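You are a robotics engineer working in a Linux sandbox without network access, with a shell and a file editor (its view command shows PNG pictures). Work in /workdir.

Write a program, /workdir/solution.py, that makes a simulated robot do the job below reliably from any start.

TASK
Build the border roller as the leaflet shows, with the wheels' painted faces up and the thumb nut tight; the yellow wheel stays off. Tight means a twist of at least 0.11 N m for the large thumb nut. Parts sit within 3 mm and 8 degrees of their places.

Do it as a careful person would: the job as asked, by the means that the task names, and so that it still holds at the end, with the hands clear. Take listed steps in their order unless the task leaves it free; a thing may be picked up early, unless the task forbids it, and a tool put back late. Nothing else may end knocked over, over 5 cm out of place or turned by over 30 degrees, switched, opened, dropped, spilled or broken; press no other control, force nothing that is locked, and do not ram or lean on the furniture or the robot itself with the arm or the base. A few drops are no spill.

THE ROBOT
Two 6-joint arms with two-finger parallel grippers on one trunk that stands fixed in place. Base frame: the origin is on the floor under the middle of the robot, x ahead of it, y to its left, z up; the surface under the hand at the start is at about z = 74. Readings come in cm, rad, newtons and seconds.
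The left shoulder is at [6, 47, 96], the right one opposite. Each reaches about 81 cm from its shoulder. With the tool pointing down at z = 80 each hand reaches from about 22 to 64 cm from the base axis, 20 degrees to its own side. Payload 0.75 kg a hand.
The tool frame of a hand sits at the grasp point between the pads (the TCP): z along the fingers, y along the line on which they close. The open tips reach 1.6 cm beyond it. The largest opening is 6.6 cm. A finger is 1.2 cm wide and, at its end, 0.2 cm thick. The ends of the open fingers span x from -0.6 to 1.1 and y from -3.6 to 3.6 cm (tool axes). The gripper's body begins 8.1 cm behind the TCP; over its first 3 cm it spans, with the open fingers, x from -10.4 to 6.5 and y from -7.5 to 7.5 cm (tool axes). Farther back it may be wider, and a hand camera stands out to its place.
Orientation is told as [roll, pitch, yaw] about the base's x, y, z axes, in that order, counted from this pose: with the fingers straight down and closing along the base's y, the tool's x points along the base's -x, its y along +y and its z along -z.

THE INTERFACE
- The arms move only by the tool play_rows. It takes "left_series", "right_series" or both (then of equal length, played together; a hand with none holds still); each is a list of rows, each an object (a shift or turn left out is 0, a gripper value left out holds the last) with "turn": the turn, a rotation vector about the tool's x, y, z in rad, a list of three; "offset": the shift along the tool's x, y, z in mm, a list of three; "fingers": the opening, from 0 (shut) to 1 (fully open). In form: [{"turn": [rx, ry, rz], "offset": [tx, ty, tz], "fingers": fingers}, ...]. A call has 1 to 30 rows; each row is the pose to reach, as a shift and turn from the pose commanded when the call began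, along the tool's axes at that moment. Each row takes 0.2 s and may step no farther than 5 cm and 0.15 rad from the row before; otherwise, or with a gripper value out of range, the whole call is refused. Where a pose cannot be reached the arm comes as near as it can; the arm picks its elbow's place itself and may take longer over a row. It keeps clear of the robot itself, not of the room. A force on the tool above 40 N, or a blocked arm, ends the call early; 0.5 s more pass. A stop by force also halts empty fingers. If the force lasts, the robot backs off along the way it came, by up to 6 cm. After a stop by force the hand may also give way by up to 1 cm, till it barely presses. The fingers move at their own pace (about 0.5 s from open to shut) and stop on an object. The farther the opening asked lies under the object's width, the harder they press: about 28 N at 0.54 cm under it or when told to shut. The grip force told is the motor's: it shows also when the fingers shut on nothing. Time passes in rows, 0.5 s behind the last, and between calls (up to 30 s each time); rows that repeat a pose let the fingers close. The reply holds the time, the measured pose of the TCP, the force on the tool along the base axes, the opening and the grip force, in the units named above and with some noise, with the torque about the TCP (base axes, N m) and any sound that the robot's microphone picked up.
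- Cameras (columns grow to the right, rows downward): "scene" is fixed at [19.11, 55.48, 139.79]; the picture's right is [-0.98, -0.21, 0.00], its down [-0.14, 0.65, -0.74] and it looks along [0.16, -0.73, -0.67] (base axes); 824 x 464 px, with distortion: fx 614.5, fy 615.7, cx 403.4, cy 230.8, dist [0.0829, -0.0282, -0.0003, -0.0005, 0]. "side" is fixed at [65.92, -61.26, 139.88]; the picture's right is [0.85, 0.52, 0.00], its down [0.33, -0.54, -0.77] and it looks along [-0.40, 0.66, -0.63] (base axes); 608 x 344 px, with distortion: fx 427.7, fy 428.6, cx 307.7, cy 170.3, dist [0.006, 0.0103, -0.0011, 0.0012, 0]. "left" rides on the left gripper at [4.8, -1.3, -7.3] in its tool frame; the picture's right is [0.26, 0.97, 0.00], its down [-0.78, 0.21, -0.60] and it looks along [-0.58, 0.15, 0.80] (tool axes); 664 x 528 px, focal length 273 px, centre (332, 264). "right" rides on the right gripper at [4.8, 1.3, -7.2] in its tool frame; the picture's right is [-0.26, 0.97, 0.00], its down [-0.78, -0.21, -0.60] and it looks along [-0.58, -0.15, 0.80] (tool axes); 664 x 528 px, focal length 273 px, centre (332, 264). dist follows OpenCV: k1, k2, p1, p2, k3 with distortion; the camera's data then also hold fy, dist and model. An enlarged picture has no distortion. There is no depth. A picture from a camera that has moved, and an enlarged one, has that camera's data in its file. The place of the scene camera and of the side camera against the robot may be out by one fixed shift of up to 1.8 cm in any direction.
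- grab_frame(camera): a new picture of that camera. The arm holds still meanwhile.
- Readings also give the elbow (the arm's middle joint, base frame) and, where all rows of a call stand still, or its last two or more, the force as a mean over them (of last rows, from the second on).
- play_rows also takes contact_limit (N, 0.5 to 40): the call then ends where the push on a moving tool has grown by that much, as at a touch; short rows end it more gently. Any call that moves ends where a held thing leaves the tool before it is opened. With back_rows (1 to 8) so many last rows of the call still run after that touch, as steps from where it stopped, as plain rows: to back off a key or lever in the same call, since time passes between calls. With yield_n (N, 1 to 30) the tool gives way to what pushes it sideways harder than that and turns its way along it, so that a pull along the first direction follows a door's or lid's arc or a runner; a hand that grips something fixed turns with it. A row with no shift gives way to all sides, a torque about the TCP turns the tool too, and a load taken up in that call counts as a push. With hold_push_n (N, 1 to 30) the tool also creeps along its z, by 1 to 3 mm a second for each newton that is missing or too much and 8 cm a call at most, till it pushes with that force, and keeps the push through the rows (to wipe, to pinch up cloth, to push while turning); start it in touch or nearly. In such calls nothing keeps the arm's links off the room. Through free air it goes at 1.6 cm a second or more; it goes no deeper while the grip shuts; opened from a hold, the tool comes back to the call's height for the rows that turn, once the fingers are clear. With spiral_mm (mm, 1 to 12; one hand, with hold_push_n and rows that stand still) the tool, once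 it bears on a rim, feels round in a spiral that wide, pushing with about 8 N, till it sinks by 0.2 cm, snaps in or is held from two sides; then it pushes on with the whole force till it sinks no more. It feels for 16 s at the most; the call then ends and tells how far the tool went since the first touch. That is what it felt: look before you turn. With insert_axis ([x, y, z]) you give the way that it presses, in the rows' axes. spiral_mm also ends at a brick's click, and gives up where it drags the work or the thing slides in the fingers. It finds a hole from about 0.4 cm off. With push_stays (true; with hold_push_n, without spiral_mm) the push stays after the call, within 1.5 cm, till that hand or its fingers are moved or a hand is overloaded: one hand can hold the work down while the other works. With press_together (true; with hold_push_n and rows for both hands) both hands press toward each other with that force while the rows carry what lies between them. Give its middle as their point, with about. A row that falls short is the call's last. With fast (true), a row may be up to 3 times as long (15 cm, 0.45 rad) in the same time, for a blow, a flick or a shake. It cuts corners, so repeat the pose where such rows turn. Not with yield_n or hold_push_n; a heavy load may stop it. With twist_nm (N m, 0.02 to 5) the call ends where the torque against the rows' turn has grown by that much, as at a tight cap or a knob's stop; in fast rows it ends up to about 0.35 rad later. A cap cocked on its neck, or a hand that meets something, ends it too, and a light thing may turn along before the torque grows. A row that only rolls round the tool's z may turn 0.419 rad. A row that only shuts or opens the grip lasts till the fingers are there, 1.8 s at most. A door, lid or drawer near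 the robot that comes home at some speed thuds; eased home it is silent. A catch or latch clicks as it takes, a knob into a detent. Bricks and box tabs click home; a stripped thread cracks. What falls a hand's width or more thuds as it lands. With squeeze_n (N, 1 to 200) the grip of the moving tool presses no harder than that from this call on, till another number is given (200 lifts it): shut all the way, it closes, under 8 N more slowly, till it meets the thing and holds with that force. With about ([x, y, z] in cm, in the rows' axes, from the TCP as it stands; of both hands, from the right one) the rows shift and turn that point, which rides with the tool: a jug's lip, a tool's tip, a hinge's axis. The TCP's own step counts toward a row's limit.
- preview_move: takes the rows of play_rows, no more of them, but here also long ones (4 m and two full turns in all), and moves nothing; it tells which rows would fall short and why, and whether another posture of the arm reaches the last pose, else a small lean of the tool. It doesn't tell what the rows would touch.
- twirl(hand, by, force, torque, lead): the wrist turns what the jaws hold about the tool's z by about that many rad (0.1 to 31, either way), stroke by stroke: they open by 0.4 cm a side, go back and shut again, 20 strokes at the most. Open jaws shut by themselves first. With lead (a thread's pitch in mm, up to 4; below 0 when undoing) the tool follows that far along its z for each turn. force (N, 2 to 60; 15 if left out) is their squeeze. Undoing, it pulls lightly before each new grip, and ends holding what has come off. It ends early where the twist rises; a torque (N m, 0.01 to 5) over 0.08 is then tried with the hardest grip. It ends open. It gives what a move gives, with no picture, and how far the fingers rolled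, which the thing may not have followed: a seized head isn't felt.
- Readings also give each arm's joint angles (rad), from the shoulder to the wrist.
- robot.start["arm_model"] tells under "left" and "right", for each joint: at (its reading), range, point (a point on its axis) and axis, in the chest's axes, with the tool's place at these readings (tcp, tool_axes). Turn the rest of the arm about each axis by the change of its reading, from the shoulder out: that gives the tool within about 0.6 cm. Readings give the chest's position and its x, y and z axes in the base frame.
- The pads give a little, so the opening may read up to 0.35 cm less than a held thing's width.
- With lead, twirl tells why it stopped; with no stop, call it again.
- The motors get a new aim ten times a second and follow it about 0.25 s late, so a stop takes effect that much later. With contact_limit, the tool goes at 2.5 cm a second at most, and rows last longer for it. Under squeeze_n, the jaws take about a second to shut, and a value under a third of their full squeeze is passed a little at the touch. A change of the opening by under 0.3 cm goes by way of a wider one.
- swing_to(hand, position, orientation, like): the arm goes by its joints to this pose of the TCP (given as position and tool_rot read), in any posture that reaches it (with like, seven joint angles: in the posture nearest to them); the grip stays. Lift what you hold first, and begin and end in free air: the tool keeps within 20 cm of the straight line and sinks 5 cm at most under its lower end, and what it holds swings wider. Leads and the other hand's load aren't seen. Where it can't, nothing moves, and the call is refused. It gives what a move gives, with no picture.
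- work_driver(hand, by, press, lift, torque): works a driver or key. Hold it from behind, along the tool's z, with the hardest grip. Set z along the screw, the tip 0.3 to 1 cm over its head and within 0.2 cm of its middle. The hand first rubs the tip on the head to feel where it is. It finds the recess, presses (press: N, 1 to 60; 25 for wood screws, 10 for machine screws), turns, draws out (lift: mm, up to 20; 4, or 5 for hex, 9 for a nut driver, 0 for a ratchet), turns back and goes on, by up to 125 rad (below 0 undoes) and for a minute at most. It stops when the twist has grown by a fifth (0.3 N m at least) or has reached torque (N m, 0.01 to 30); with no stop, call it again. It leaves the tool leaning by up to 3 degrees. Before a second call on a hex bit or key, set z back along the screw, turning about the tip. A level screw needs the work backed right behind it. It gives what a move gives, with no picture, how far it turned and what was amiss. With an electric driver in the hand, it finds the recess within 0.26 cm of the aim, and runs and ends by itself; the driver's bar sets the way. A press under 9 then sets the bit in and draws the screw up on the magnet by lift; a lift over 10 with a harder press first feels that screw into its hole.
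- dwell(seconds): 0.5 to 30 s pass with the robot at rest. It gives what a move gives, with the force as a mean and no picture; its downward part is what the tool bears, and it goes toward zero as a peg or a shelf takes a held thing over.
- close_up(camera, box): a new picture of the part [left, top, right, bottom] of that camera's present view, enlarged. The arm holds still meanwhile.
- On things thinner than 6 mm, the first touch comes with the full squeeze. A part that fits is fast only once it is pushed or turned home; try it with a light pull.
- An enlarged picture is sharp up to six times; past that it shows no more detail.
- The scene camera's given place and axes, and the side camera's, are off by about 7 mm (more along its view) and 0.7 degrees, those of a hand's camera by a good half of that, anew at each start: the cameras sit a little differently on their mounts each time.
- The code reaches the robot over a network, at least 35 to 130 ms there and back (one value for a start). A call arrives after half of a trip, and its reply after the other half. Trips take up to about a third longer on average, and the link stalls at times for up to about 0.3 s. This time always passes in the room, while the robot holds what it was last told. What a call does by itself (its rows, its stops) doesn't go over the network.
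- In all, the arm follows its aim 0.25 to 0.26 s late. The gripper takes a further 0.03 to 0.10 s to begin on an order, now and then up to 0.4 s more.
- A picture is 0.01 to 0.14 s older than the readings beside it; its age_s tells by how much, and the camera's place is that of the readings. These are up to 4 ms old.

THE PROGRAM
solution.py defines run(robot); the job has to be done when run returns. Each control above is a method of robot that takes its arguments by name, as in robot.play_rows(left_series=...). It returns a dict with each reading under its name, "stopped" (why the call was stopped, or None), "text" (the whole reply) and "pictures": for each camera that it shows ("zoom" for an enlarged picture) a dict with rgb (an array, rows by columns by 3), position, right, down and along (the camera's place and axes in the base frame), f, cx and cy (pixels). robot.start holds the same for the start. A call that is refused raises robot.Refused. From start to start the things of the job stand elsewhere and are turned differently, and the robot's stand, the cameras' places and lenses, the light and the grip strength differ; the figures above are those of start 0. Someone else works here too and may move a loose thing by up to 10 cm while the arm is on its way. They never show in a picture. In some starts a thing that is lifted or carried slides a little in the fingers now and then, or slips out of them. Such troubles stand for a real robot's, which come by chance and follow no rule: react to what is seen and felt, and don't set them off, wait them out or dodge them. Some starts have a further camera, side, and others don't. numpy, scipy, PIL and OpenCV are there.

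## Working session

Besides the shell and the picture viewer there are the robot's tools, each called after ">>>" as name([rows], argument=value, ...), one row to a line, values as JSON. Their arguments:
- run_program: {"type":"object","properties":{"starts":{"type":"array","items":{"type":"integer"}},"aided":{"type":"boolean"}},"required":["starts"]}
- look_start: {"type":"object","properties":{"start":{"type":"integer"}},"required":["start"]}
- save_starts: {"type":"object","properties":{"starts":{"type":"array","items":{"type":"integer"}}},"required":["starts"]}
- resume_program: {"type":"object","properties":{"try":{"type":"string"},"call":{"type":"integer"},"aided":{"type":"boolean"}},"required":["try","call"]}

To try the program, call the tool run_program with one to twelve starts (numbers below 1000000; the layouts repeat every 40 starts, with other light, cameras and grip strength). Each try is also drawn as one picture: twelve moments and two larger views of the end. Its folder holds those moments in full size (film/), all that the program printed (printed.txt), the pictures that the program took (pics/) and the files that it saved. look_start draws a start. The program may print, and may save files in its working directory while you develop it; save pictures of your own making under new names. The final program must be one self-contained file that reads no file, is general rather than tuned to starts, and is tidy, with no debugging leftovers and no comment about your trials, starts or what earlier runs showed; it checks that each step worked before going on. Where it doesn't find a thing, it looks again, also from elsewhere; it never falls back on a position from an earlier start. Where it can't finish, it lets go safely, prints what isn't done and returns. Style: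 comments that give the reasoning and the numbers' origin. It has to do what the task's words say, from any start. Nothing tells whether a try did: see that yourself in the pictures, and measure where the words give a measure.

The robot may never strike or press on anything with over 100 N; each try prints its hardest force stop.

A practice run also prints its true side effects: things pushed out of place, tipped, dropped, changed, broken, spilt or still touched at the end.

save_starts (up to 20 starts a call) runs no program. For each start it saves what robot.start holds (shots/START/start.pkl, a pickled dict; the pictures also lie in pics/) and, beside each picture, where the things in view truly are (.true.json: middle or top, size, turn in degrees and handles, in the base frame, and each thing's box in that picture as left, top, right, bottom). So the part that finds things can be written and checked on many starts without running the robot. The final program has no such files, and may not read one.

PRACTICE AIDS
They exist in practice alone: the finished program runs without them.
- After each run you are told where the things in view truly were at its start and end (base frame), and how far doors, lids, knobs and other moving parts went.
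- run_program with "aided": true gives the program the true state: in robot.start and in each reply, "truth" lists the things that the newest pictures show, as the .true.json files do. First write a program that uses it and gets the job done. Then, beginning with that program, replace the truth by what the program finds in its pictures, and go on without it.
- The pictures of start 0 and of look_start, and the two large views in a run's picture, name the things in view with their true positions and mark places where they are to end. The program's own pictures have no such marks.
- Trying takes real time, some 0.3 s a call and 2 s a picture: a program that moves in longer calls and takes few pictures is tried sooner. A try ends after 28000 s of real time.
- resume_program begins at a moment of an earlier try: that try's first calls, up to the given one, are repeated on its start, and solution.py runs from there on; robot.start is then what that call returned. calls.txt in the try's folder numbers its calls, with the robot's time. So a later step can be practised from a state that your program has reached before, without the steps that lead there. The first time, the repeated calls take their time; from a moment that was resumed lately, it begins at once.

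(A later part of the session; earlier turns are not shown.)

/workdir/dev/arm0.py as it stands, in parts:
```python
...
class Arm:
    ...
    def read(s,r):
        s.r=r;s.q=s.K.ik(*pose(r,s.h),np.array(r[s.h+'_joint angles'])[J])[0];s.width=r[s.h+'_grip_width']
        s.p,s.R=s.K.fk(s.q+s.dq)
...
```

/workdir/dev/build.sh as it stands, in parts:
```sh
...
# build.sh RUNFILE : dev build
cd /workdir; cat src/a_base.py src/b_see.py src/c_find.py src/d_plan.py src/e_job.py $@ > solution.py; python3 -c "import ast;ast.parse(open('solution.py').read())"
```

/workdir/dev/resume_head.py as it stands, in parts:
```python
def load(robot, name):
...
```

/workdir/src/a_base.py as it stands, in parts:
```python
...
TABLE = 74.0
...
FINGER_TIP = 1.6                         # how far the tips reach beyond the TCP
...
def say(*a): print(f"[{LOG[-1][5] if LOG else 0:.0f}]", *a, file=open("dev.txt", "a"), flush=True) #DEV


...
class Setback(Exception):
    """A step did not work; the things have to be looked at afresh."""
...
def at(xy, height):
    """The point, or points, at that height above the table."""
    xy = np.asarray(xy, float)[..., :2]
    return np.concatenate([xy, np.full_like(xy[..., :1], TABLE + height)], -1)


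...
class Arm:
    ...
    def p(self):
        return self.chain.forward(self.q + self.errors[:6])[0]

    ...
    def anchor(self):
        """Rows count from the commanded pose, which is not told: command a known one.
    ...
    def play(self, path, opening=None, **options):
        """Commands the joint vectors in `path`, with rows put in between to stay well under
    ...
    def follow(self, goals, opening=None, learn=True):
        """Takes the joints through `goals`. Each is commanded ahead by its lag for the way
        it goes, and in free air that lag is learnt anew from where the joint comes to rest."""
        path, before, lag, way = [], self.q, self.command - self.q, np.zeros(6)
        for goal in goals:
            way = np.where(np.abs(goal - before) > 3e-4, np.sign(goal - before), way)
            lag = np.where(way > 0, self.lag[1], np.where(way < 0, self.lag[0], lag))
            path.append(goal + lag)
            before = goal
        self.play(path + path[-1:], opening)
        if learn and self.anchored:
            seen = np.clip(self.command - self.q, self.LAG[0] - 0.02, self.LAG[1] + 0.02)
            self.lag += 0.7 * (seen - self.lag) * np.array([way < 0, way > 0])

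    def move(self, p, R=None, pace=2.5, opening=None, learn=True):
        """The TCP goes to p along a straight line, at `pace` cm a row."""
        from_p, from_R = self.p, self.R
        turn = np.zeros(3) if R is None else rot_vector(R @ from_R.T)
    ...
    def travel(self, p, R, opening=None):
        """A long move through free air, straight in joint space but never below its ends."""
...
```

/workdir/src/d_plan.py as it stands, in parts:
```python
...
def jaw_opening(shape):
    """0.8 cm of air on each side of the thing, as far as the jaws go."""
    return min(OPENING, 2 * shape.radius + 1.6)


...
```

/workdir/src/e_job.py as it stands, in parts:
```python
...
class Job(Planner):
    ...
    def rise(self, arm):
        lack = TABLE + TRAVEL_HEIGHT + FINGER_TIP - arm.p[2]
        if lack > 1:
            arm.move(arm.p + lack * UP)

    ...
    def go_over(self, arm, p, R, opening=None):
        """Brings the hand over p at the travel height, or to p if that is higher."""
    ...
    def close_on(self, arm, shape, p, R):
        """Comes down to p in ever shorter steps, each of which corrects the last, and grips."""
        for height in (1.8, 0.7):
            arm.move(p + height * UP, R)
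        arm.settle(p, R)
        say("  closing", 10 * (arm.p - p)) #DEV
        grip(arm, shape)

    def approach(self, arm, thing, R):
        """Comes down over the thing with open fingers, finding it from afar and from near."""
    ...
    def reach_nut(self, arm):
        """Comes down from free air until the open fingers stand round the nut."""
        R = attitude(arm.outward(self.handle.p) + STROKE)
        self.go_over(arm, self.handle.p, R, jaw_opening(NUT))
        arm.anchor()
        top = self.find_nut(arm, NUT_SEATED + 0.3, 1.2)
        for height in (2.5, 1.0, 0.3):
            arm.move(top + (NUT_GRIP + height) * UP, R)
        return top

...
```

```bash
cd /workdir; sed -n 420,520p src/e_job.py; cat src/b_see.py
```

```text
                        or sum(twist > TWIST_ENOUGH for twist in twists) > 5):
                    break
        arm.jaws(jaw_opening(NUT))
        say("  TWIST", max(map(min, twists, twists[1:])), twists) #DEV
        return twists[-1] > TWIST_MOST or max(map(min, twists, twists[1:])) > TWIST_ENOUGH

    def screw(self):
        """One hand holds the handle while the other runs the nut down and tightens it."""
        costs = self.screw_costs(self.handle.p, self.handle.way)
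        if costs.min() >= IMPOSSIBLE:
            raise Trouble("the handle lies where it cannot be held while the nut is turned")
        arm = self.arms[costs.argmin()]
        say("SCREW", arm.side, costs) #DEV
        self.hold_handle(self.other_arm(arm))
        for _ in range(4):
            self.run_down(arm)
            self.tight = self.tighten(arm)
            if self.tight:
                return
        raise Setback("the nut does not come tight")

    def free_hands(self):
        """Puts a load back where it was picked, lets go of all else, and gets the hands into free air."""
        if self.load and self.load.arm.width > 0.3:
            self.set_down(self.load.thing.p, self.load.R)
        self.load = None
        for arm in sorted(self.busy, key=lambda arm: arm is self.holder):
            arm.jaws(arm.width + 1.8, squeeze_n=200)
            self.rise(arm)
            arm.anchor()
            if self.holder:
                self.park(arm)
        self.holder = None

    def build(self):
        """From wherever the work stands to its end."""
        self.take_stock()
        if stack_height(self.built) < AXLE_GRIP:
            for _ in range(3):
                carry = self.handle_carry()
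                if carry is None:
                    break
                self.shift(carry)
        relays = 0
        while self.built < len(ORDER):
            if not any(part.kind == ORDER[self.built] for part in self.parts):
                self.take_stock()
            if not any(part.kind == ORDER[self.built] for part in self.parts):
                raise Trouble(f"the {ORDER[self.built]} part is not to be seen")
            carry = self.next_carry()
            if carry.cost >= IMPOSSIBLE or relays > 2:
                raise Trouble(f"the {carry.thing.kind} part cannot be brought to the axle")
            if carry.spot is None:
                self.thread(carry)
                relays = 0
            else:
                self.shift(carry)
                relays += 1
        self.screw()


def run(robot):
    job = Job(robot)
    for _ in range(ATTEMPTS):
        try:
            job.free_hands()
            job.build()
            break
        except (Setback, robot.Refused) as setback:
            print(f"Looking again: {setback}.")
            say("SETBACK", setback) #DEV
        except Trouble as trouble:
            print(f"Giving up: {trouble}.")
            say("TROUBLE", trouble) #DEV
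            break
    for _ in range(3):
        try:
            job.free_hands()
            for arm in list(job.busy):
                job.park(arm)
            break
        except (Setback, Trouble, robot.Refused) as setback:
            print(f"While clearing the hands: {setback}.")
    if job.tight:
        print("The roller is built and its nut is tight.")
    else:
        print("Not done:", ", ".join([f"putting on the {kind} part" for kind in ORDER[job.built:]] + ["tightening the nut"]) + ".")


# ---------------------------------------------------------------- seeing

# A round thing is known by its rims: radius, depth under the top face, and the arc that shows.
# An arc is a range of the cosine between the rim's outward normal and the way to the camera.
# The sizes were measured in enlarged pictures.
Shape = namedtuple("Shape", "radius height rims")
ALL, NEAR, FAR = (-1, 1), (0.4, 1), (-1, -0.4)
WHEEL = Shape(2.6, 1.6, [(0.435, 0, ALL), (1.1, 0, ALL), (2.2, 0, ALL)])
SPACER = Shape(1.0, 0.8, [(0.44, 0, ALL), (0.96, 0, FAR), (0.98, 0.8, NEAR), (0.44, 0.7, (-1, -0.8))])
NUT = Shape(1.25, 1.4, [(0.34, 0, ALL), (1.15, 0, ALL)])
HEAD = Shape(1.9, 1.8, [(1.88, 0.2, ALL)])
AXLE = Shape(0.4, 10.3, [(0.2, 0, ALL), (0.3, 0.1, (-1, 0.3))])
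GRIP = Shape(1.4, 1.8, [])                                     # the handle's far end
STACKED_WHEEL = WHEEL._replace(rims=WHEEL.rims[1:])            # the axle hides the hole
STACKED_SPACER = SPACER._replace(rims=[(0.98, 0, ALL)])

# Hues as (log red/green, log blue/green) against the grey mat, measured likewise.
PAINTS = {"blue": (-0.34, 0.52), "green": (-0.43, -0.64), "red": (0.9, -0.14), "yellow": (0.13, -1.0)}
GREY, HUB, BRASS = (0, 0), (0.17, -0.29), (0.2, -0.85)
BROWN, WOOD, BOARD = (0.29, -0.13), (0.2, -0.33), (0.3, -0.55)    # handle, bare table, drying board

SHAPES = {"spacer": SPACER, "nut": NUT, "handle": AXLE, **dict.fromkeys(PAINTS, WHEEL)}
STACKED = {"spacer": STACKED_SPACER, "nut": NUT, **dict.fromkeys(PAINTS, STACKED_WHEEL)}


def hue_distance(colour, wanted):
    hue = np.log(colour[..., ::2] + 0.02) - np.log(colour[..., 1:2] + 0.02)
    return np.linalg.norm(hue - wanted, axis=-1)


def edge_field(image, blur):
    """Each pixel's edge as (cos, sin) of twice its normal's angle, so that light-to-dark and
    dark-to-light count alike. The length nears 1 where a colour steps by far more than 10 %."""
    smooth = np.log(cv2.GaussianBlur(image, (0, 0), blur) + 0.08)
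    down, right = np.gradient(smooth * 2.5 * blur, axis=(0, 1))
    size = np.sqrt((right ** 2 + down ** 2).sum(2)) + 1e-6
    field = np.dstack([(right ** 2 - down ** 2).sum(2), 2 * (right * down).sum(2)])
    return (field / (size * (size + 0.1))[..., None]).astype(np.float32)


class View:
    """A picture of a hand camera, taken at the arm's last reading. Colours count against
    the mat's, which takes out each camera's cast and brightness."""

    def __init__(self, picture, arm):
        self.arm, self.q, self.raw = arm, arm.q, picture["rgb"]
        self.f, self.middle = picture["f"], np.array([picture["cx"], picture["cy"]])
        self.update()
        VIEWS.append((arm.side, self.c, self.R, self.f, self.middle, arm.mat_colour, arm.p, arm.R)); self.number = len(VIEWS) - 1 #DEV

    def update(self):
        self.c, self.R = self.arm.camera_pose(self.q)
        rgb = (self.raw / self.arm.mat_colour).astype(np.float32)
        # An overexposed channel is taken to be as bright as the brightest.
        self.rgb = np.where(self.raw >= 248, rgb.max(2, keepdims=True), rgb)

    def project(self, points, pose=None):
        c, R = pose or (self.c, self.R)
        local = (points - c) @ R
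        return self.middle + self.f * local[..., :2] / np.maximum(local[..., 2:], 1e-3)

    def sample(self, points, image=None, corner=0):
        """The colours at a 2-d array of points; black outside the picture."""
        pixels = (self.project(points) - corner).astype(np.float32)
        return cv2.remap(self.rgb if image is None else image, pixels, None, cv2.INTER_LINEAR)

    def colour(self, centre, radius):
        """The median colour on a level circle."""
        turns = np.linspace(0, 2 * np.pi, 48, endpoint=False)
        return np.median(self.sample(centre + radius * heading(turns)[None])[0], axis=0)

    def kind_at(self, shape, centre):
        """What the colours on the top face make of a thing whose rims fit there."""
        face = self.colour(centre, 0.75)
        if shape is SPACER:
            return "spacer" if hue_distance(face, GREY) < 0.25 else None
        if shape is NUT:
            # Seen from straight above the brass glints, and outshines the mat.
            return "nut" if hue_distance(face, BRASS) < 0.55 or face.mean() > 1.15 else None
        # The wooden hub tells a wheel from the leaflet's prints, whose hubs are olive.
        paint = self.colour(centre, 1.65)
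        kind = min(PAINTS, key=lambda name: hue_distance(paint, PAINTS[name]))
        return kind if hue_distance(face, HUB) < 0.35 and hue_distance(paint, PAINTS[kind]) < 0.5 else None

    def fit(self, shape, centre, reach, rise=0.0, tilt=0.0, axis=UP):
        """Lays the shape's rims on the picture's edges, within `reach` to the side of `centre`
        (the middle of the top face), `rise` along the axis and `tilt` of the axis.
        Returns the centre, the axis and the match, 0 to 1."""
        FITS.append((self.number, tuple(shape), centre, reach, rise, tilt, axis, traceback.extract_stack()[-2].name)) #DEV
        toward = self.c - centre
        side = np.cross(axis, toward + 1e-3)
        side /= np.linalg.norm(side)
        frame = np.array([np.cross(side, axis), side, axis])
        # Rising along the line of sight leaves the thing's place in the picture alone.
        shifts = np.array([frame[0], side, toward / (toward @ axis)])
        ring = heading(np.linspace(0, 2 * np.pi, 40, endpoint=False))
        arcs = [(r, depth, ring[(ring[:, 0] >= lo) & (ring[:, 0] <= hi)]) for r, depth, (lo, hi) in shape.rims]
        points = np.vstack([r * arc - depth * UP for r, depth, arc in arcs])
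        tangents = np.vstack([np.cross(UP, arc) for _, _, arc in arcs]) @ frame
        run = self.project(centre + points @ frame + 0.01 * tangents) - self.project(centre + points @ frame)
        angle = 2 * np.arctan2(run[:, 0], -run[:, 1])
        normals = np.stack([np.cos(angle), np.sin(angle)], -1)

        bounds = self.project(centre + (1.5 * reach + 1.3 * shape.radius + rise) * ring @ frame)
        corner = np.clip(bounds.min(0) - 8, 0, None).astype(int)
        end = np.clip(bounds.max(0) + 8, 0, 1e4).astype(int)
        crop = self.rgb[corner[1]:end[1], corner[0]:end[0]]
        if min(crop.shape[:2]) < 10:
            return centre, axis, 0.0
        scale = self.f / np.linalg.norm(toward)

        def match(poses, field):
            turned = (points + np.cross(poses[:, None, 3:], points)) @ frame
            edges = self.sample(centre + poses[:, None, :3] @ shifts + turned, field, corner)
            return (edges * normals).sum(2).mean(1)

        # Cross-entropy search: draw poses, keep the best, draw again from their spread.
        random = np.random.default_rng(0)
        limit = np.array([reach, reach, rise, tilt, tilt, 0])
        size = max(rim[0] for rim in shape.rims)
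        coarse = max(0.03 * size + 0.012 * reach, 0.8 / scale)
        fine = max(0.012, 0 if rise else 0.02 * size, 0.8 / scale)    # the distance may be 2 % out
        field = edge_field(crop, coarse * scale)
        draws = int(min(8000, (300 + 4 * (reach / coarse) ** 2) * (1 + 8 * rise)))
        poses = random.uniform(-1, 1, (draws, 6)) * limit * [1, 1, 0.8, 0.3, 0.3, 0]
        poses = poses[np.argsort(-match(poses, field))[:1]]
        spread = np.diag(np.minimum(limit, [1.5 * coarse, 1.5 * coarse, 0.2, 0.08, 0.08, 0]) ** 2)
        for step in range(16 if rise else 8):
            if step == 5:
                field = edge_field(crop, fine * scale)
            poses = np.clip(random.multivariate_normal(poses.mean(0), spread, 300 if rise else 100), -limit, limit)
            scores = match(poses, field)
            poses = poses[np.argsort(-scores)[:len(poses) // 10]]
            spread = 0.2 * spread + 1.6 * np.cov(poses.T)
        best = poses.mean(0)
        return centre + best[:3] @ shifts, rot(best[3:] @ frame) @ axis, float(scores.max())
```

```bash
cd /workdir; cat src/c_find.py
```

```text
# ---------------------------------------------------------------- finding the things

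# The table is searched on this grid, which spans what the two arms reach.
CELL = 0.2
GRID = np.stack(np.meshgrid(np.arange(12, 72, CELL), np.arange(-42, 42, CELL), [TABLE], indexing="ij"), -1)[:, :, 0]

# The handle's half width along its length, from the axle.
HANDLE_LENGTH = 17.8
HANDLE_OUTLINE = [(2.2, 0.95), (4.5, 0.95), (11, 1.45), (16.4, 1.35), (17.4, 1.0), (HANDLE_LENGTH, 0)]

Sighting = namedtuple("Sighting", "thing view pixel")


class Thing:
    """A part that stands on the table. p is the middle of its top face, for the handle the
    axle's tip; `way` is the heading from the axle along the handle."""

    def __init__(self, kind, p, way=0.0):
        self.kind, self.shape, self.way = kind, SHAPES[kind], way
        self.p = at(p, self.shape.height)

    @property
    def end(self):
        """The other end of its middle line, which for a round part is a point."""
        return self.p + (HANDLE_LENGTH - GRIP.radius if self.kind == "handle" else 1e-6) * heading(self.way)


def band(image, inner, outer):
    """The mean of a grid image over a ring round each cell."""
    steps = np.arange(-int(outer / CELL), int(outer / CELL) + 1) * CELL
    distance = np.hypot(*np.meshgrid(steps, steps))
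    kernel = ((distance >= inner) & (distance <= outer)).astype(np.float32)
    return cv2.filter2D(image.astype(np.float32), -1, kernel / kernel.sum())


def peaks(score, least):
    """The grid points of a score's peaks, the best first."""
    cells = np.argwhere((score == ndimage.maximum_filter(score, 11)) & (score > least))
    found = []
    for cell in sorted(map(tuple, cells), key=lambda cell: -score[cell]):
        if all(flat_distance(GRID[cell], other) > 2 for other in found):
            found.append(GRID[cell])
    return found


def learn_camera(arm, views):
    """The mat fills most of the table, so its colour is the median of what is not dark.
    What is dark from every pose is the arm's own fingers."""
    colours = np.vstack([view.sample(GRID[100:215:3, 125:295:3], view.raw).reshape(-1, 3) for view in views])
    light = colours.mean(1)
    arm.mat_colour = np.median(colours[light > 0.5 * np.percentile(light, 80)], axis=0)
    lightest = np.max([view.raw.mean(2) for view in views], axis=0) / arm.mat_colour.mean()
    arm.clear = cv2.erode((lightest > 0.55).astype(np.float32), np.ones((9, 9)))


def find_wheels(views, kinds):
    """Sightings of the wheels. An uncalibrated arm sees a thing up to 6 cm off its place,
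    but there is one wheel of each colour, so the colour tells which sightings go together."""
    seen = {kind: [] for kind in kinds}
    for view in views:
        top = view.sample(GRID + WHEEL.height * UP)
        for kind in kinds:
            painted = hue_distance(top, PAINTS[kind]) < 0.4
            for point in peaks(band(painted, 1.3, 2.1) - band(painted, 0, 0.9), 0.6)[:3]:
                centre, _, match = view.fit(WHEEL, point + WHEEL.height * UP, 0.4)
                if match > 0.5 and view.kind_at(WHEEL, centre) == kind:
                    seen[kind].append((view, centre))
    sightings = []
    for kind, found in seen.items():
        groups = [[(view, b) for view, b in found if flat_distance(a, b) < 7] for _, a in found]
        group = max(groups, key=len, default=[])
        if group:
            wheel = Thing(kind, np.median([centre for _, centre in group], axis=0))
            sightings += [Sighting(wheel, view, view.project(centre)) for view, centre in group]
    return sightings


def calibrate(arms, sightings):
    """Finds each arm's errors and the things' places together, so that the sightings of a
    thing from all poses of both arms agree. Returns the sightings that do."""
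    things = list(dict.fromkeys(s.thing for s in sightings))
    # What the task tells of the errors: 2 to 6 degrees in all, and a camera some
    # millimetres and under a degree off its mount. The places are hardly held at all.
    spread = np.r_[np.radians([2, 1.5, 1.5, 3, 2, 3]), [0.5] * 3, np.radians([0.4] * 3)]
    spread = np.r_[spread, spread, [20] * 2 * len(things)]
    expected = np.concatenate([np.zeros(24)] + [thing.p[:2] for thing in things])

    def misses(x):
        """In units of 0.3 pixels of the whole picture, the scatter of a fit."""
        errors = dict(zip(arms, x[:24].reshape(2, 12)))
        points = {thing: np.r_[xy, thing.p[2]] for thing, xy in zip(things, x[24:].reshape(-1, 2))}
        poses = {view: view.arm.camera_pose(view.q, errors[view.arm]) for view in {s.view for s in sightings}}
        return np.array([(s.view.project(points[s.thing], poses[s.view]) - s.pixel)
                         * s.view.arm.picture["f"] / s.view.f / 0.3 for s in sightings])

    def residuals(x, softness):
        miss = misses(x)
        miss /= (1 + (miss ** 2).sum(1, keepdims=True) / softness ** 2) ** 0.25
        return np.r_[miss.ravel(), (x - expected) / spread]

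    x = np.r_[arms[0].errors, arms[1].errors, expected[24:]]
    for softness, cut in ((10, 30), (3, 6), (3, 6)):
        x = least_squares(residuals, x, args=(softness,), x_scale="jac", max_nfev=15).x
        sightings = [s for s, miss in zip(sightings, misses(x)) if np.linalg.norm(miss) < cut]
        if len(sightings) < 10:
            raise Trouble("the parts are not seen well enough to calibrate the arms")
    for arm, errors in zip(arms, x[:24].reshape(2, 12)):
        arm.errors = errors
    for thing, xy in zip(things, x[24:].reshape(-1, 2)):
        thing.p = at(xy, thing.shape.height)
    calibrate.rms = misses(x).std() * .3 #DEV
    return sightings


def plan_view(views):
    """The table from above: the median of all views at the height of the low parts. Tall
    things and prints on the slanting leaflet lie elsewhere in each view, and fade."""
    level = GRID + 0.7 * UP
    stack = np.array([view.sample(level) for view in views])
    shown = np.array([view.sample(level, view.arm.clear) > 0.99 for view in views])
    stack[~shown] = np.inf
    middle = (shown.sum(0) // 2)[None, :, :, None]
    return np.nan_to_num(np.take_along_axis(np.sort(stack, axis=0), middle, 0)[0], posinf=0)


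def is_ground(colour):
    """Grey mat or the wooden table beside it."""
    return ((hue_distance(colour, GREY) < 0.17) | (hue_distance(colour, WOOD) < 0.17)) & (colour.mean(-1) > 0.45)


def showing(views, point, radius):
    """The views that have the ground round that point clear of the fingers, and not too aslant."""
    around = point + radius * heading(np.arange(6.0))[None]
    return [view for view in views if view.sample(around, view.arm.clear).min() > 0.99
            and flat_distance(view.c, point) < 1.5 * (view.c[2] - TABLE)]


def find_small_parts(views, plan):
    """Sightings of spacers and nut: spots darker or yellower than the ground round them,
    whose rims fit in most views that show them."""
    ground = cv2.medianBlur(np.clip(150 * plan, 1, 255).astype(np.uint8), 25) / 150
    share = plan / ground
    spots = {"spacer": share.mean(2) < 0.75, "nut": share[..., 2] < 0.75 * share[..., 1]}
    sightings = []
    for kind, spot in spots.items():
        shape = SHAPES[kind]
        for point in peaks(band(spot, 0, shape.radius) - band(spot, 1.8, 2.4), 0.45)[:20]:
            near = showing(views, point, 1.5)
            fits = [(view, *view.fit(shape, at(point, shape.height), 0.8)) for view in near]
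            fits = [(view, centre) for view, centre, _, match in fits
                    if match > 0.55 and view.kind_at(shape, centre) == kind
                    and is_ground(view.colour(at(centre, 0.7), 2.0))]
            if fits and len(fits) >= len(near) / 2:
                thing = Thing(kind, np.median([centre for _, centre in fits], axis=0))
                sightings += [Sighting(thing, view, view.project(centre)) for view, centre in fits]
    return sightings


def find_handle(views, plan):
    """The handle's outline, tried at all headings: brown inside, ground outside. The head
    counts by being anything but ground, since wheels may cover it."""
    brown = ((hue_distance(plan, BROWN) < 0.19) & (plan.mean(2) < 0.75)).astype(np.float32)
    ground = is_ground(plan) * (1 - brown)
    head = band(1 - ground, 1.2, 1.9)
    steps = np.arange(-100, 101) * CELL
    x, y = np.meshgrid(steps, steps, indexing="ij")
    scores = {}
    for way in np.radians(np.arange(-180, 180, 3)):
        along, across = x * np.cos(way) + y * np.sin(way), np.abs(y * np.cos(way) - x * np.sin(way))
        outside = np.where(along < HANDLE_LENGTH, across - np.interp(along, *zip(*HANDLE_OUTLINE)),
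                           np.hypot(along - HANDLE_LENGTH, across))
        inner, outer = (along > 2.8) & (outside < 0), (along > 2.8) & (outside > 0.2) & (outside < 1.2)
        score = (cv2.filter2D(brown, -1, inner / inner.sum(), borderType=cv2.BORDER_CONSTANT)
                 * cv2.filter2D(ground, -1, outer / outer.sum(), borderType=cv2.BORDER_CONSTANT) * (1 + head) / 2)
        cell = np.unravel_index(score.argmax(), score.shape)
        scores[Thing("handle", GRID[cell], way)] = score[cell]

    def support(handle):
        """The outline fits nearly as well end for end, but the head's rim does not."""
        top = at(handle.p, HEAD.height)
        matches = sorted(view.fit(HEAD, top, 1.5)[2] for view in showing(views, top, 2.5))
        find_handle.all.append((round(float(scores[handle]), 2), np.round(matches, 2))) #DEV
        return scores[handle] + np.mean(matches[-3:] or [0])

    find_handle.all = [] #DEV
    best = max(scores, key=scores.get)
    find_handle.score = scores[best] #DEV
    turned = max((handle for handle in scores if np.cos(handle.way - best.way) < 0), key=scores.get)
    return max(best, turned, key=support) if scores[best] > 0.45 else None
```

```bash
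cd /workdir; cat src/d_plan.py
```

```text
# ---------------------------------------------------------------- room to move

REACH = 59.3            # shoulder to wrist; the arm is straight at 60.6
EASY_REACH = 55.5       # beyond this the elbow grows hard to set finely
TRAVEL_HEIGHT = 13.5    # of the fingertips: over the axle (10.3) and the globe segments (10.9)
PLATFORM = 17.5, 10.5   # the front edge and the height of the robot's platform, as preview_move keeps them
AXLE_GRIP = 6.0         # the height at which the handle is gripped by its axle
YAWS = np.radians(np.arange(-180, 180, 15))
LEANS = np.radians([0, 10, 15, 20, 25, 30, 35, 40, -10, -20, -28])
ATTITUDES = attitude(YAWS, LEANS[:, None])

# The underside of the gripper's body, from the task's figures, then the hand camera and the wrist.
BODY = np.array([(x, y, -8.1) for x in np.linspace(-10.4, 6.5, 8) for y in np.linspace(-7.5, 7.5, 7)
                 if x > -6 or abs(y) < 3]
                + [(x, y, -6.6) for x in (3.5, 6.3) for y in (-2.8, 0, 2.8)]
                + [(x, 0, -13) for x in (-10.4, 6.5)]
                + [(x, y, -19) for x, y in ((5, 0), (-5, 0), (0, 5), (0, -5))])
BODY_GAP, FINGER_GAP = (0.3, 2.5, 2), (-0.2, 1.0, 10)    # the least and the wanted room, and its weight
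IMPOSSIBLE = 1000.0


def shortfall(gap, least, wanted, weight):
    """The cost of having less room than wanted."""
    return weight * np.maximum(wanted - gap, 0) ** 2 + IMPOSSIBLE * (gap < least)


def stack_gap(points, tip):
    """From points to the stack under the axle's tip. A touch would topple it, so it counts
    as 1 cm wider than its wheels."""
    offset = points - tip
    return np.maximum(np.hypot(offset[..., 0], offset[..., 1]) - WHEEL.radius - 1, offset[..., 2])


def placed(points, p, R):
    """Points of the tool, at its poses p and R."""
    return p[..., None, :] + points @ np.swapaxes(R, -1, -2)


def finger_points(opening):
    """The outer edges of the fingers, which widen from their tips to the body. The slopes
    are those at which preview_move lets them near the platform."""
    return np.array([(x, side * (opening / 2 + 0.3 + 0.4 * back), FINGER_TIP - back) for back in (0, 1.6, 3.5, 5.5, 7.5)
                     for x in (-0.6 - 0.36 * back, 1.1 + 0.26 * back) for side in (-1, 1)])


def jaw_opening(shape):
    """0.8 cm of air on each side of the thing, as far as the jaws go."""
    return min(OPENING, 2 * shape.radius + 1.6)


def grip_offset(shape, R):
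    """From the middle of a thing's top face to the TCP that grips it with these tool axes.
    The tips' lowest corner stays clear of what the thing stands on; the axle is gripped on
    its plain shank. A round thing would be squeezed out at a pad's edge."""
    sine, cosine = np.abs(R[..., 2, 0]), -R[..., 2, 2]
    tips = (AXLE_GRIP if shape is AXLE else 0.15 if shape is SPACER else 0.3) + 0.6 * sine
    crossing = tips + (0.35 if shape is SPACER else 0.6)    # where the pads' middle line meets the thing's axis
    along = (crossing - tips) / cosine - FINGER_TIP
    return (crossing - shape.height)[..., None] * UP + along[..., None] * R[..., 2] - PAD_MIDDLE * R[..., 0]


class Room:
    """What stands round the work, as far as the hands can meet it."""

    def __init__(self, plan, things):
        self.failed = []    # arm, place and tool axes of the steps that went wrong
        x, y = GRID[:, 0, 0], GRID[0, :, 1]
        places = np.vstack([(thing.p, thing.end) for thing in things])
        # The leaflet's white foot is not surely told from the mat, so it is taken to begin
        # right behind the farthest thing. The drying board is the wood to the right.
        self.leaflet = places[:, 0].max() + 4
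        wood = (hue_distance(plan, BOARD) < 0.3).sum(0) * CELL > 15
        right_end = places[:, 1].min()
        self.board = min(right_end - 3, 1 + max(y[wood & (y < right_end)], default=right_end))
        mat = (hue_distance(plan, GREY) < 0.15) & (plan.mean(2) > 0.6)
        self.left = y[mat[(x > places[:, 0].min()) & (x < self.leaflet)].mean(0) > 0.6].max()
        self.near = max(PLATFORM[0], x[mat[:, (y > self.board) & (y < self.left)].mean(1) > 0.6].min())

    def widen(self, things):
        """Where a thing has since been pushed or has rolled, there is room."""
        for thing in things:
            self.leaflet = max(self.leaflet, thing.p[0] + thing.shape.radius + 1)
            self.board = min(self.board, thing.p[1] - thing.shape.radius - 1)

    def clearance(self, points, things):
        """How far points are from things and surroundings, the table aside. Leaflet and globe
        segments lean away by 36 and 13 degrees."""
        x, y, height = points[..., 0], points[..., 1], points[..., 2] - TABLE
        gaps = [(self.leaflet - x) * 0.81 + height * 0.59,
                np.maximum(y - self.board + 0.23 * height, height - 11.5),
                np.maximum(x - PLATFORM[0], height - PLATFORM[1])]
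        for thing in things:
            away = line_distance(points, thing.p, thing.end)
            if thing.kind == "handle":
                gaps += [np.maximum(away - HEAD.radius, height - HEAD.height), stack_gap(points, thing.p)]
            else:
                gaps.append(np.maximum(away - thing.shape.radius, height - thing.shape.height))
        return np.min(gaps, axis=0)

    def free(self, points, things):
        """How far points on the table are from the things and from the mat's edge."""
        x, y = points[..., 0], points[..., 1]
        gaps = [x - self.near, self.leaflet - x, y - self.board, self.left - y]
        for thing in things:
            radius = WHEEL.radius if thing.kind == "handle" else thing.shape.radius
            gaps.append(line_distance(points, thing.p, thing.end) - radius)
        return np.min(gaps, axis=0)

    def cost(self, arm, p, R, opening, things):
        """How awkward poses are: a stretched arm, a rolled wrist, little room for the hand,
        or a failure there before. It includes rising from there to the travel height."""
        wrist = p - WRIST * R[..., 2] - arm.shoulder
        raised = wrist + (TABLE + TRAVEL_HEIGHT + FINGER_TIP - p[..., 2:]) * UP
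        stretch = np.maximum(np.linalg.norm(wrist, axis=-1), np.linalg.norm(raised, axis=-1))
        roll = np.abs(arm.roll(p, R))
        body = placed(BODY, p, R)
        body_gap = np.minimum(self.clearance(body, things), body[..., 2] - TABLE + 0.5).min(-1)
        finger_gap = self.clearance(placed(finger_points(opening), p, R), things).min(-1)
        # The trace of one set of axes in the other is over 2.9 where they differ by under 18 degrees.
        failures = sum((np.linalg.norm(p - failed_p, axis=-1) < 3) & ((R * failed_R).sum((-1, -2)) > 2.9)
                       for failed_arm, failed_p, failed_R in self.failed if failed_arm is arm)
        return (shortfall(REACH - stretch, 0, REACH - EASY_REACH, 1) + 0.3 * roll ** 2 + IMPOSSIBLE * (roll > 2.85)
                + shortfall(body_gap, *BODY_GAP) + shortfall(finger_gap, *FINGER_GAP) + 8 * failures)

    def grips(self, arm, shape, tops, things, R=ATTITUDES):
        """The cost of gripping a shape whose top is at `tops`, by lean and yaw."""
        if tops.ndim > 1:
            return np.array([self.grips(arm, shape, top, things, R) for top in tops])
        return self.cost(arm, tops + grip_offset(shape, R), R, jaw_opening(shape), things)


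# ---------------------------------------------------------------- choosing what to do

ORDER = ["spacer", "blue", "spacer", "green", "spacer", "red", "nut"]    # from the leaflet

HOLD_AT = 14.5          # how far from the axle the second hand holds the handle
HOLD_LEANS = np.radians([20, 28, 36, -20, -28])
ARMS_APART = 19.0       # the gripper's body spans 10.4 to one side and 7.5 to the others

# In the units of Room.cost: leaning the tool, and each extra carry.
LEAN_COST = (np.degrees(LEANS[:, None]) / 10) ** 2
CARRY_COST = 12.0

# A thing, the arm and the tool axes to pick it up and to put it on. Without a spot it goes on the axle.
Carry = namedtuple("Carry", "cost thing arm pick_R put_R spot", defaults=[None])


def stack_height(count):
    return HEAD.height + sum(SHAPES[kind].height for kind in ORDER[:count])


def cheapest(costs):
    return np.unravel_index(np.argmin(costs), costs.shape)


def view_offset(arm):
    """Where the axle's tip lies in the tool's frame when the camera looks straight down on
    it: well clear of a wheel in the fingers, and 2.5 cm beyond their tips."""
    return np.array([4.3, -1.2 * arm.sign, FINGER_TIP + 2.5])


def hold_poses(tips, ways):
    """The poses in which a hand can hold the handle's far end, leaning away from the axle."""
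    ways = np.asarray(ways)[..., None]
    R = attitude(ways + np.pi * (HOLD_LEANS > 0), HOLD_LEANS)
    return at(tips, GRIP.height)[..., None, :] + HOLD_AT * heading(ways) + grip_offset(GRIP, R), R


class Planner:
    """Knows where the things are, and weighs the ways of building."""

    def __init__(self, arms):
        self.arms = arms
        self.parts, self.handle, self.room = [], None, None    # parts: those lying on the table
        self.built = 0                                         # how much of ORDER is on the axle

    def others(self, *without):
        return [thing for thing in self.parts + [self.handle] if thing not in without]

    def other_arm(self, arm):
        return self.arms[arm is self.arms[0]]

    def spots(self, radius, things):
        """Points 2 cm apart where a thing of that radius has room on the mat."""
        points = GRID[::10, ::10].reshape(-1, 3)
        return points[self.room.free(points, things) > radius]

    def look_costs(self, arm, tips):
        """Of looking straight down on the axle, by yaw."""
        R = ATTITUDES[0]
        return self.room.cost(arm, tips[..., None, :] - R @ view_offset(arm), R, 0, [])

    def reach_costs(self, arm, tips):
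        """Of working on the axle's tip with the tool upright."""
        grips = self.room.grips(arm, NUT, tips, [], ATTITUDES[:1])[..., 0, :]
        return np.maximum(self.look_costs(arm, tips), grips).min(-1)

    def hold_costs(self, arm, tips, ways):
        """Of holding the handle, by lean, while the other arm works at the axle."""
        p, R = hold_poses(tips, ways)
        costs = self.room.cost(arm, p, R, jaw_opening(GRIP), [part for part in self.parts if part.kind not in ORDER])
        wrist, tips = p - WRIST * R[..., 2], tips[..., None, :]
        gaps = line_distance(tips, wrist, arm.shoulder), line_distance(wrist, tips, self.other_arm(arm).shoulder)
        return costs + shortfall(np.minimum(*gaps), ARMS_APART, ARMS_APART + 4, 0.2)

    def screw_costs(self, tips, ways):
        """Of tightening the nut with the left and with the right arm."""
        return np.array([self.reach_costs(arm, tips) + self.hold_costs(self.other_arm(arm), tips, ways).min(-1)
                         for arm in self.arms])

    def crowding(self, part, tips):
        """The cost of picking the part when the axle stands at `tips`."""
        things = self.others(part, self.handle)
        costs = np.min([self.room.grips(arm, part.shape, part.p, things) for arm in self.arms], axis=0) + LEAN_COST
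        best = np.unravel_index(np.argsort(costs, axis=None)[:80], costs.shape)
        R = ATTITUDES[best]
        p = part.p + grip_offset(part.shape, R)
        body, fingers = (stack_gap(placed(points, p, R), tips[:, None, None]).min(-1)
                         for points in (BODY, finger_points(jaw_opening(part.shape))))
        return (costs[best] + shortfall(body, *BODY_GAP) + shortfall(fingers, *FINGER_GAP)).min(-1)

    def route_costs(self, arm, part, tops):
        """Of picking the part at `tops`, and of putting it on the axle, each by lean and yaw.
        The part has to stay level, so the lean is the same for both."""
        picks = self.room.grips(arm, part.shape, tops, self.others(part))
        seat = at(self.handle.p, stack_height(self.built + 1))
        puts = self.room.grips(arm, part.shape, seat, self.others(part, self.handle))
        return picks + LEAN_COST, np.maximum(puts, self.look_costs(arm, self.handle.p)) + LEAN_COST

    def direct(self, arm, part):
        picks, puts = self.route_costs(arm, part, part.p)
        costs = picks.min(1) + puts.min(1)
        lean = costs.argmin()
        return Carry(costs[lean], part, arm, ATTITUDES[lean, picks[lean].argmin()], ATTITUDES[lean, puts[lean].argmin()])

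    def relays(self, part):
        """For each arm, the best way to set the part down where it can be taken to the axle."""
        things = self.others(part)
        spots = self.spots(part.shape.radius + 1.5, things)
        spots = at(spots[np.argsort(np.linalg.norm(spots - self.handle.p, axis=1))[:120]], part.shape.height)
        routes = [self.route_costs(arm, part, spots) for arm in self.arms]
        onward = np.min([(picks.min(-1) + puts.min(-1)).min(-1) for picks, puts in routes], axis=0)
        onward += CARRY_COST + 0.05 * np.linalg.norm(spots - part.p, axis=1)
        for arm in self.arms:
            picks = self.room.grips(arm, part.shape, part.p, things) + LEAN_COST
            puts = self.room.grips(arm, part.shape, spots, things)
            costs = onward[:, None, None] + puts + picks.min(1)[:, None]
            spot, lean, yaw = cheapest(costs)
            yield Carry(costs.min(), part, arm, ATTITUDES[lean, picks[lean].argmin()], ATTITUDES[lean, yaw], spots[spot])

    def next_carry(self):
        parts = [part for part in self.parts if part.kind == ORDER[self.built]]
        options = [self.direct(arm, part) for part in parts for arm in self.arms]
        if min(option.cost for option in options) > CARRY_COST:
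            options += [option for part in parts for option in self.relays(part)]
        return min(options, key=lambda option: option.cost)

    def handle_carry(self):
        """The handle is best built on where both arms reach the axle from above and one
        can hold its far end. Returns how to get it there, or None if it may stay."""
        handle, room, parts = self.handle, self.room, self.parts
        spots = self.spots(HEAD.radius + 1, parts)
        near = [np.linalg.norm(spots - at(arm.shoulder, 0), axis=1) for arm in self.arms]
        tips = np.vstack([handle.p, at(spots[np.argsort(np.max(near, axis=0))[:160]], AXLE.height)])
        steps = np.arange(-8, 9)                     # turns of up to 120 degrees, in steps of YAWS
        turns = steps * (YAWS[1] - YAWS[0])
        ways = handle.way + turns

        # About half of the parts need a relay for each arm that does not reach the axle.
        costs = self.screw_costs(tips[:, None], ways).min(0)
        for arm in self.arms:
            costs += (len(ORDER) - self.built) / 2 * np.minimum(self.reach_costs(arm, tips), CARRY_COST)[:, None]
        costs += sum(self.crowding(part, tips) for part in parts if part.kind in ORDER)[:, None]
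        costs += shortfall(tips[:, :1] - PLATFORM[0], 0, 8, 1)    # room for the open fingers at the lowest wheel
        stay = costs[0, steps == 0][0]

        def outlines(share):
            """The handle's middle line at that share of its way, by station and turn."""
            along = np.linspace(0, HANDLE_LENGTH - GRIP.radius, 9)[:, None] * heading(handle.way + share * turns)[:, None]
            return at(handle.p + share * (tips - handle.p), HEAD.height)[:, None, None] + along

        costs += shortfall(room.free(outlines(1), parts).min(-1) - HEAD.radius, 0.5, 2, 3)
        for share in (0.25, 0.5, 0.75):
            costs += IMPOSSIBLE * (room.clearance(outlines(share), []).min(-1) < HEAD.radius)
        costs += CARRY_COST + 0.05 * np.linalg.norm(tips - handle.p, axis=1)[:, None] + turns ** 2

        options = []
        for arm in self.arms:
            picks = room.grips(arm, AXLE, handle.p, []) + LEAN_COST
            puts = room.grips(arm, AXLE, tips, [])
            total = costs[..., None, None] + picks + np.stack([np.roll(puts, -step, -1) for step in steps], 1)
            tip, turn, lean, yaw = cheapest(total)
            R = ATTITUDES[lean, yaw]
            options.append(Carry(total.min(), handle, arm, R, rot(turns[turn] * UP) @ R, tips[tip]))
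        best = min(options, key=lambda option: option.cost)
        self.stay = stay #DEV
        return best if best.cost < stay else None
```

```bash
cd /workdir; ls runs | tail -30; cat > dev/t20.py <<'E'
import pickle,glob,numpy as np,sys
LAG = np.array([[-0.003, -0.048, -0.02, -0.002, -0.003, -0.002], [0.003, -0.008, 0.0, 0.002, 0.003, 0.002]])
np.set_printoptions(precision=3,suppress=True,linewidth=200)
for f in sorted(glob.glob('runs/02[45]*/log.pkl')):
    LOG=pickle.load(open(f,'rb'))[0]
    out=[]
    for side,q0,q,cmd,n,clock,force,w in LOG:
        d=cmd-q
        out.append(np.maximum(LAG[0]-d,d-LAG[1]).max())
    out=np.array(out)
    print(f.split('/')[1],len(out),np.percentile(out,[50,90,99]),[(round(LOG[i][5]),round(out[i],3)) for i in np.where(out>0.025)[0]][:14])
E
python3 dev/t20.py
```

```text
021_start38
021_start5
021_start9
022_start1
023_start1
024_start1
024_start10
024_start12
024_start13
024_start14
024_start15
024_start16
024_start17
024_start30
024_start6
024_start7
024_start8
025_start18
025_start19
025_start20
025_start22
025_start23
025_start24
025_start26
025_start28
025_start29
025_start32
025_start34
025_start39
026_start29
024_start1 269 [0.005 0.01  0.018] []
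024_start10 289 [0.004 0.009 0.015] []
024_start12 288 [0.004 0.009 0.016] []
024_start13 307 [0.004 0.008 0.012] []
024_start14 270 [0.004 0.009 0.021] [(366, np.float64(0.025)), (522, np.float64(0.031)), (523, np.float64(0.031))]
024_start15 281 [0.004 0.009 0.015] [(496, np.float64(0.028))]
024_start16 272 [0.004 0.008 0.014] []
024_start17 259 [0.005 0.009 0.016] [(537, np.float64(0.026))]
024_start30 294 [0.004 0.01  0.017] []
024_start6 277 [0.004 0.009 0.017] []
024_start7 278 [0.005 0.011 0.021] []
024_start8 268 [0.004 0.008 0.014] []
025_start18 267 [0.004 0.008 0.014] []
025_start19 285 [0.004 0.007 0.019] [(565, np.float64(0.025))]
025_start20 290 [0.004 0.009 0.015] []
025_start22 266 [0.004 0.01  0.017] []
025_start23 272 [0.004 0.009 0.016] []
025_start24 295 [0.005 0.008 0.012] []
025_start26 276 [0.004 0.009 0.023] [(357, np.float64(0.028))]
025_start28 289 [0.004 0.009 0.019] []
025_start29 329 [0.005 0.012 0.077] [(91, np.float64(0.032)), (92, np.float64(0.032)), (94, np.float64(0.077)), (98, np.float64(0.09)), (100, np.float64(0.074)), (101, np.float64(0.078)), (102, np.float64(0.075)), (103, np.float64(0.071)), (104, np.float64(0.071)), (105, np.float64(0.07)), (106, np.float64(0.07)), (107, np.float64(0.07)), (108, np.float64(0.072)), (109, np.float64(0.072))]
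025_start32 280 [0.005 0.01  0.015] []
025_start34 268 [0.004 0.009 0.02 ] [(359, np.float64(0.029)), (360, np.float64(0.027))]
025_start39 282 [0.004 0.008 0.013] []
```

```bash
cd /workdir; python3 - <<'E'
import re
s=open('src/a_base.py').read()
old='''        self.play(path + path[-1:], opening)
        if learn and self.anchored:
            seen = np.clip(self.command - self.q, self.LAG[0] - 0.02, self.LAG[1] + 0.02)
            self.lag += 0.7 * (seen - self.lag) * np.array([way < 0, way > 0])
'''
new='''        self.play(path + path[-1:], opening)
        if learn and self.anchored:
            seen = np.clip(self.command - self.q, self.LAG[0] - 0.02, self.LAG[1] + 0.02)
            # Friction explains no more than that; a joint much farther off was commanded elsewhere.
            self.anchored = np.abs(self.command - self.q - seen).max() < 0.02
            if not self.anchored: say("UNANCHORED", self.command - self.q) #DEV
            self.lag += 0.7 * self.anchored * (seen - self.lag) * np.array([way < 0, way > 0])
'''
assert old in s
s=s.replace(old,new)
open('src/a_base.py','w').write(s)
s=open('src/e_job.py').read()
old='''        self.rise(arm)
        arm.travel(at(p, max(p[2] - TABLE, TRAVEL_HEIGHT + FINGER_TIP)), R, opening)
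'''
new='''        self.rise(arm)
        if not arm.anchored:
            arm.anchor()
        arm.travel(at(p, max(p[2] - TABLE, TRAVEL_HEIGHT + FINGER_TIP)), R, opening)
'''
assert old in s
s=s.replace(old,new)
old='''        say("  closing", 10 * (arm.p - p)) #DEV
'''
new='''        say("  closing", 10 * (arm.p - p)) #DEV
        if np.linalg.norm(arm.p - p) > 0.5:
            raise Setback("the fingers do not get to the part")
'''
assert old in s
s=s.replace(old,new)
old='''        self.go_over(arm, self.handle.p, R, jaw_opening(NUT))
        arm.anchor()
'''
print(old in s)
open('src/e_job.py','w').write(s)
E
grep -h closing runs/02[45]*/dev.txt | python3 -c "
import sys,re,numpy as np
v=[np.linalg.norm([float(x) for x in re.findall(r'-?\d+\.?\d*',l.split('closing')[1])]) for l in sys.stdin]
print(np.sort(v)[-15:],len(v))"
```

```text
True
[ 1.74267036  1.743875    1.75783958  1.82082399  1.85064853  1.86668155
  1.9462785   1.94779362  1.95565846  1.97509493  2.04105365  2.19981817
  2.2246348   2.29834723 10.85569896] 221
```

```bash
cd /workdir; python3 - <<'E'
s=open('src/e_job.py').read()
old='''        self.go_over(arm, self.handle.p, R, jaw_opening(NUT))
        arm.anchor()
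'''
s=s.replace(old,'''        self.go_over(arm, self.handle.p, R, jaw_opening(NUT))
''')
open('src/e_job.py','w').write(s)
E
ls shots | tr '\n' ' '; ls shots/3/pics; cat shots/3/pics/000_scene.true.json | head -c 3500
```

```text
0 1 10 11 12 13 14 15 16 17 18 19 2 20 21 22 23 24 25 26 27 28 29 3 30 31 32 33 34 35 36 37 38 39 4 5 6 7 8 9 000_left.json
000_left.png
000_left.true.json
000_right.json
000_right.png
000_right.true.json
000_scene.json
000_scene.png
000_scene.true.json
000_side.json
000_side.png
000_side.true.json
{"time_s": 0.0, "things": [{"name": "roller handle", "centre": [43.5, 19.3, 79.1], "size": [19.7, 3.8, 10.3], "yaw": -175.0, "tilt": 0, "foot_top_z": [74.0, 84.3], "box": [395, 204, 487, 267]}, {"name": "black spacer", "centre": [27.2, -18.1, 74.4], "size": [2.0, 2.0, 0.8], "yaw": 67.0, "tilt": 0, "foot_top_z": [74.0, 74.8], "box": [403, 414, 418, 431]}, {"name": "blue wave wheel", "centre": [47.7, 31.4, 74.8], "size": [5.2, 5.2, 1.6], "yaw": 147.0, "tilt": 0, "foot_top_z": [74.0, 75.6], "box": [431, 212, 455, 229]}, {"name": "black spacer", "centre": [49.4, 12.4, 74.4], "size": [2.0, 2.0, 0.8], "yaw": 4.0, "tilt": 0, "foot_top_z": [74.0, 74.8], "box": [476, 265, 487, 274]}, {"name": "green tree wheel", "centre": [26.3, -3.1, 74.8], "size": [5.2, 5.2, 1.6], "yaw": -132.0, "tilt": 0, "foot_top_z": [74.0, 75.6], "box": [365, 330, 397, 359]}, {"name": "black spacer", "centre": [24.3, -13.9, 74.4], "size": [2.0, 2.0, 0.8], "yaw": -179.0, "tilt": 0, "foot_top_z": [74.0, 74.8], "box": [376, 395, 390, 410]}, {"name": "red hill wheel", "centre": [27.0, 16.9, 74.8], "size": [5.2, 5.2, 1.6], "yaw": 138.0, "tilt": 0, "foot_top_z": [74.0, 75.6], "box": [349, 260, 376, 282]}, {"name": "large thumb nut", "centre": [48.4, 5.2, 74.7], "size": [2.5, 2.5, 1.4], "yaw":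 -89.0, "tilt": 0, "foot_top_z": [74.0, 75.4], "box": [484, 285, 499, 298]}, {"name": "yellow road wheel", "centre": [45.7, -2.0, 74.8], "size": [5.2, 5.2, 1.6], "yaw": -129.0, "tilt": 0, "foot_top_z": [74.0, 75.6], "box": [477, 306, 509, 334]}, {"name": "red globe segment", "centre": [30.6, -25.3, 79.9], "size": [6.0, 5.3, 10.0], "yaw": -90.0, "tilt": 0, "foot_top_z": [74.9, 84.9], "box": [439, 395, 484, 465]}, {"name": "blue globe segment", "centre": [22.4, -25.3, 79.9], "size": [6.0, 5.3, 10.0], "yaw": -90.0, "tilt": 0, "foot_top_z": [74.9, 84.9], "box": [368, 408, 415, 465]}, {"name": "green globe segment", "centre": [38.8, -25.3, 79.9], "size": [6.0, 5.3, 10.0], "yaw": -90.0, "tilt": 0, "foot_top_z": [74.9, 84.9], "box": [502, 382, 549, 460]}, {"name": "drying board", "centre": [34.7, -25.0, 74.9], "size": [7.5, 32.0, 1.8], "yaw": -90.0, "tilt": 0, "foot_top_z": [74.0, 75.8], "box": [351, 410, 615, 467]}, {"name": "purple globe segment", "centre": [47.0, -25.3, 79.9], "size": [6.0, 5.3, 10.0], "yaw": -90.0, "tilt": 0, "foot_top_z": [74.9, 84.9], "box": [559, 370, 613, 447]}, {"name": "model hut", "centre": [38.8, 52.8, 75.3], "size": [2.6, 2.5, 2.7], "yaw": 180.0, "tilt": 0, "foot_top_z": [74.0, 76.7]}, {"name": "leaflet", "centre": [68.7, 5.7, 87.3], "size": [42.0, 19.3, 26.5], "yaw": -85.0, "tilt": 0, "foot_top_z": [74.0, 100.5], "box": [494, 100, 770, 371]}]}
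```

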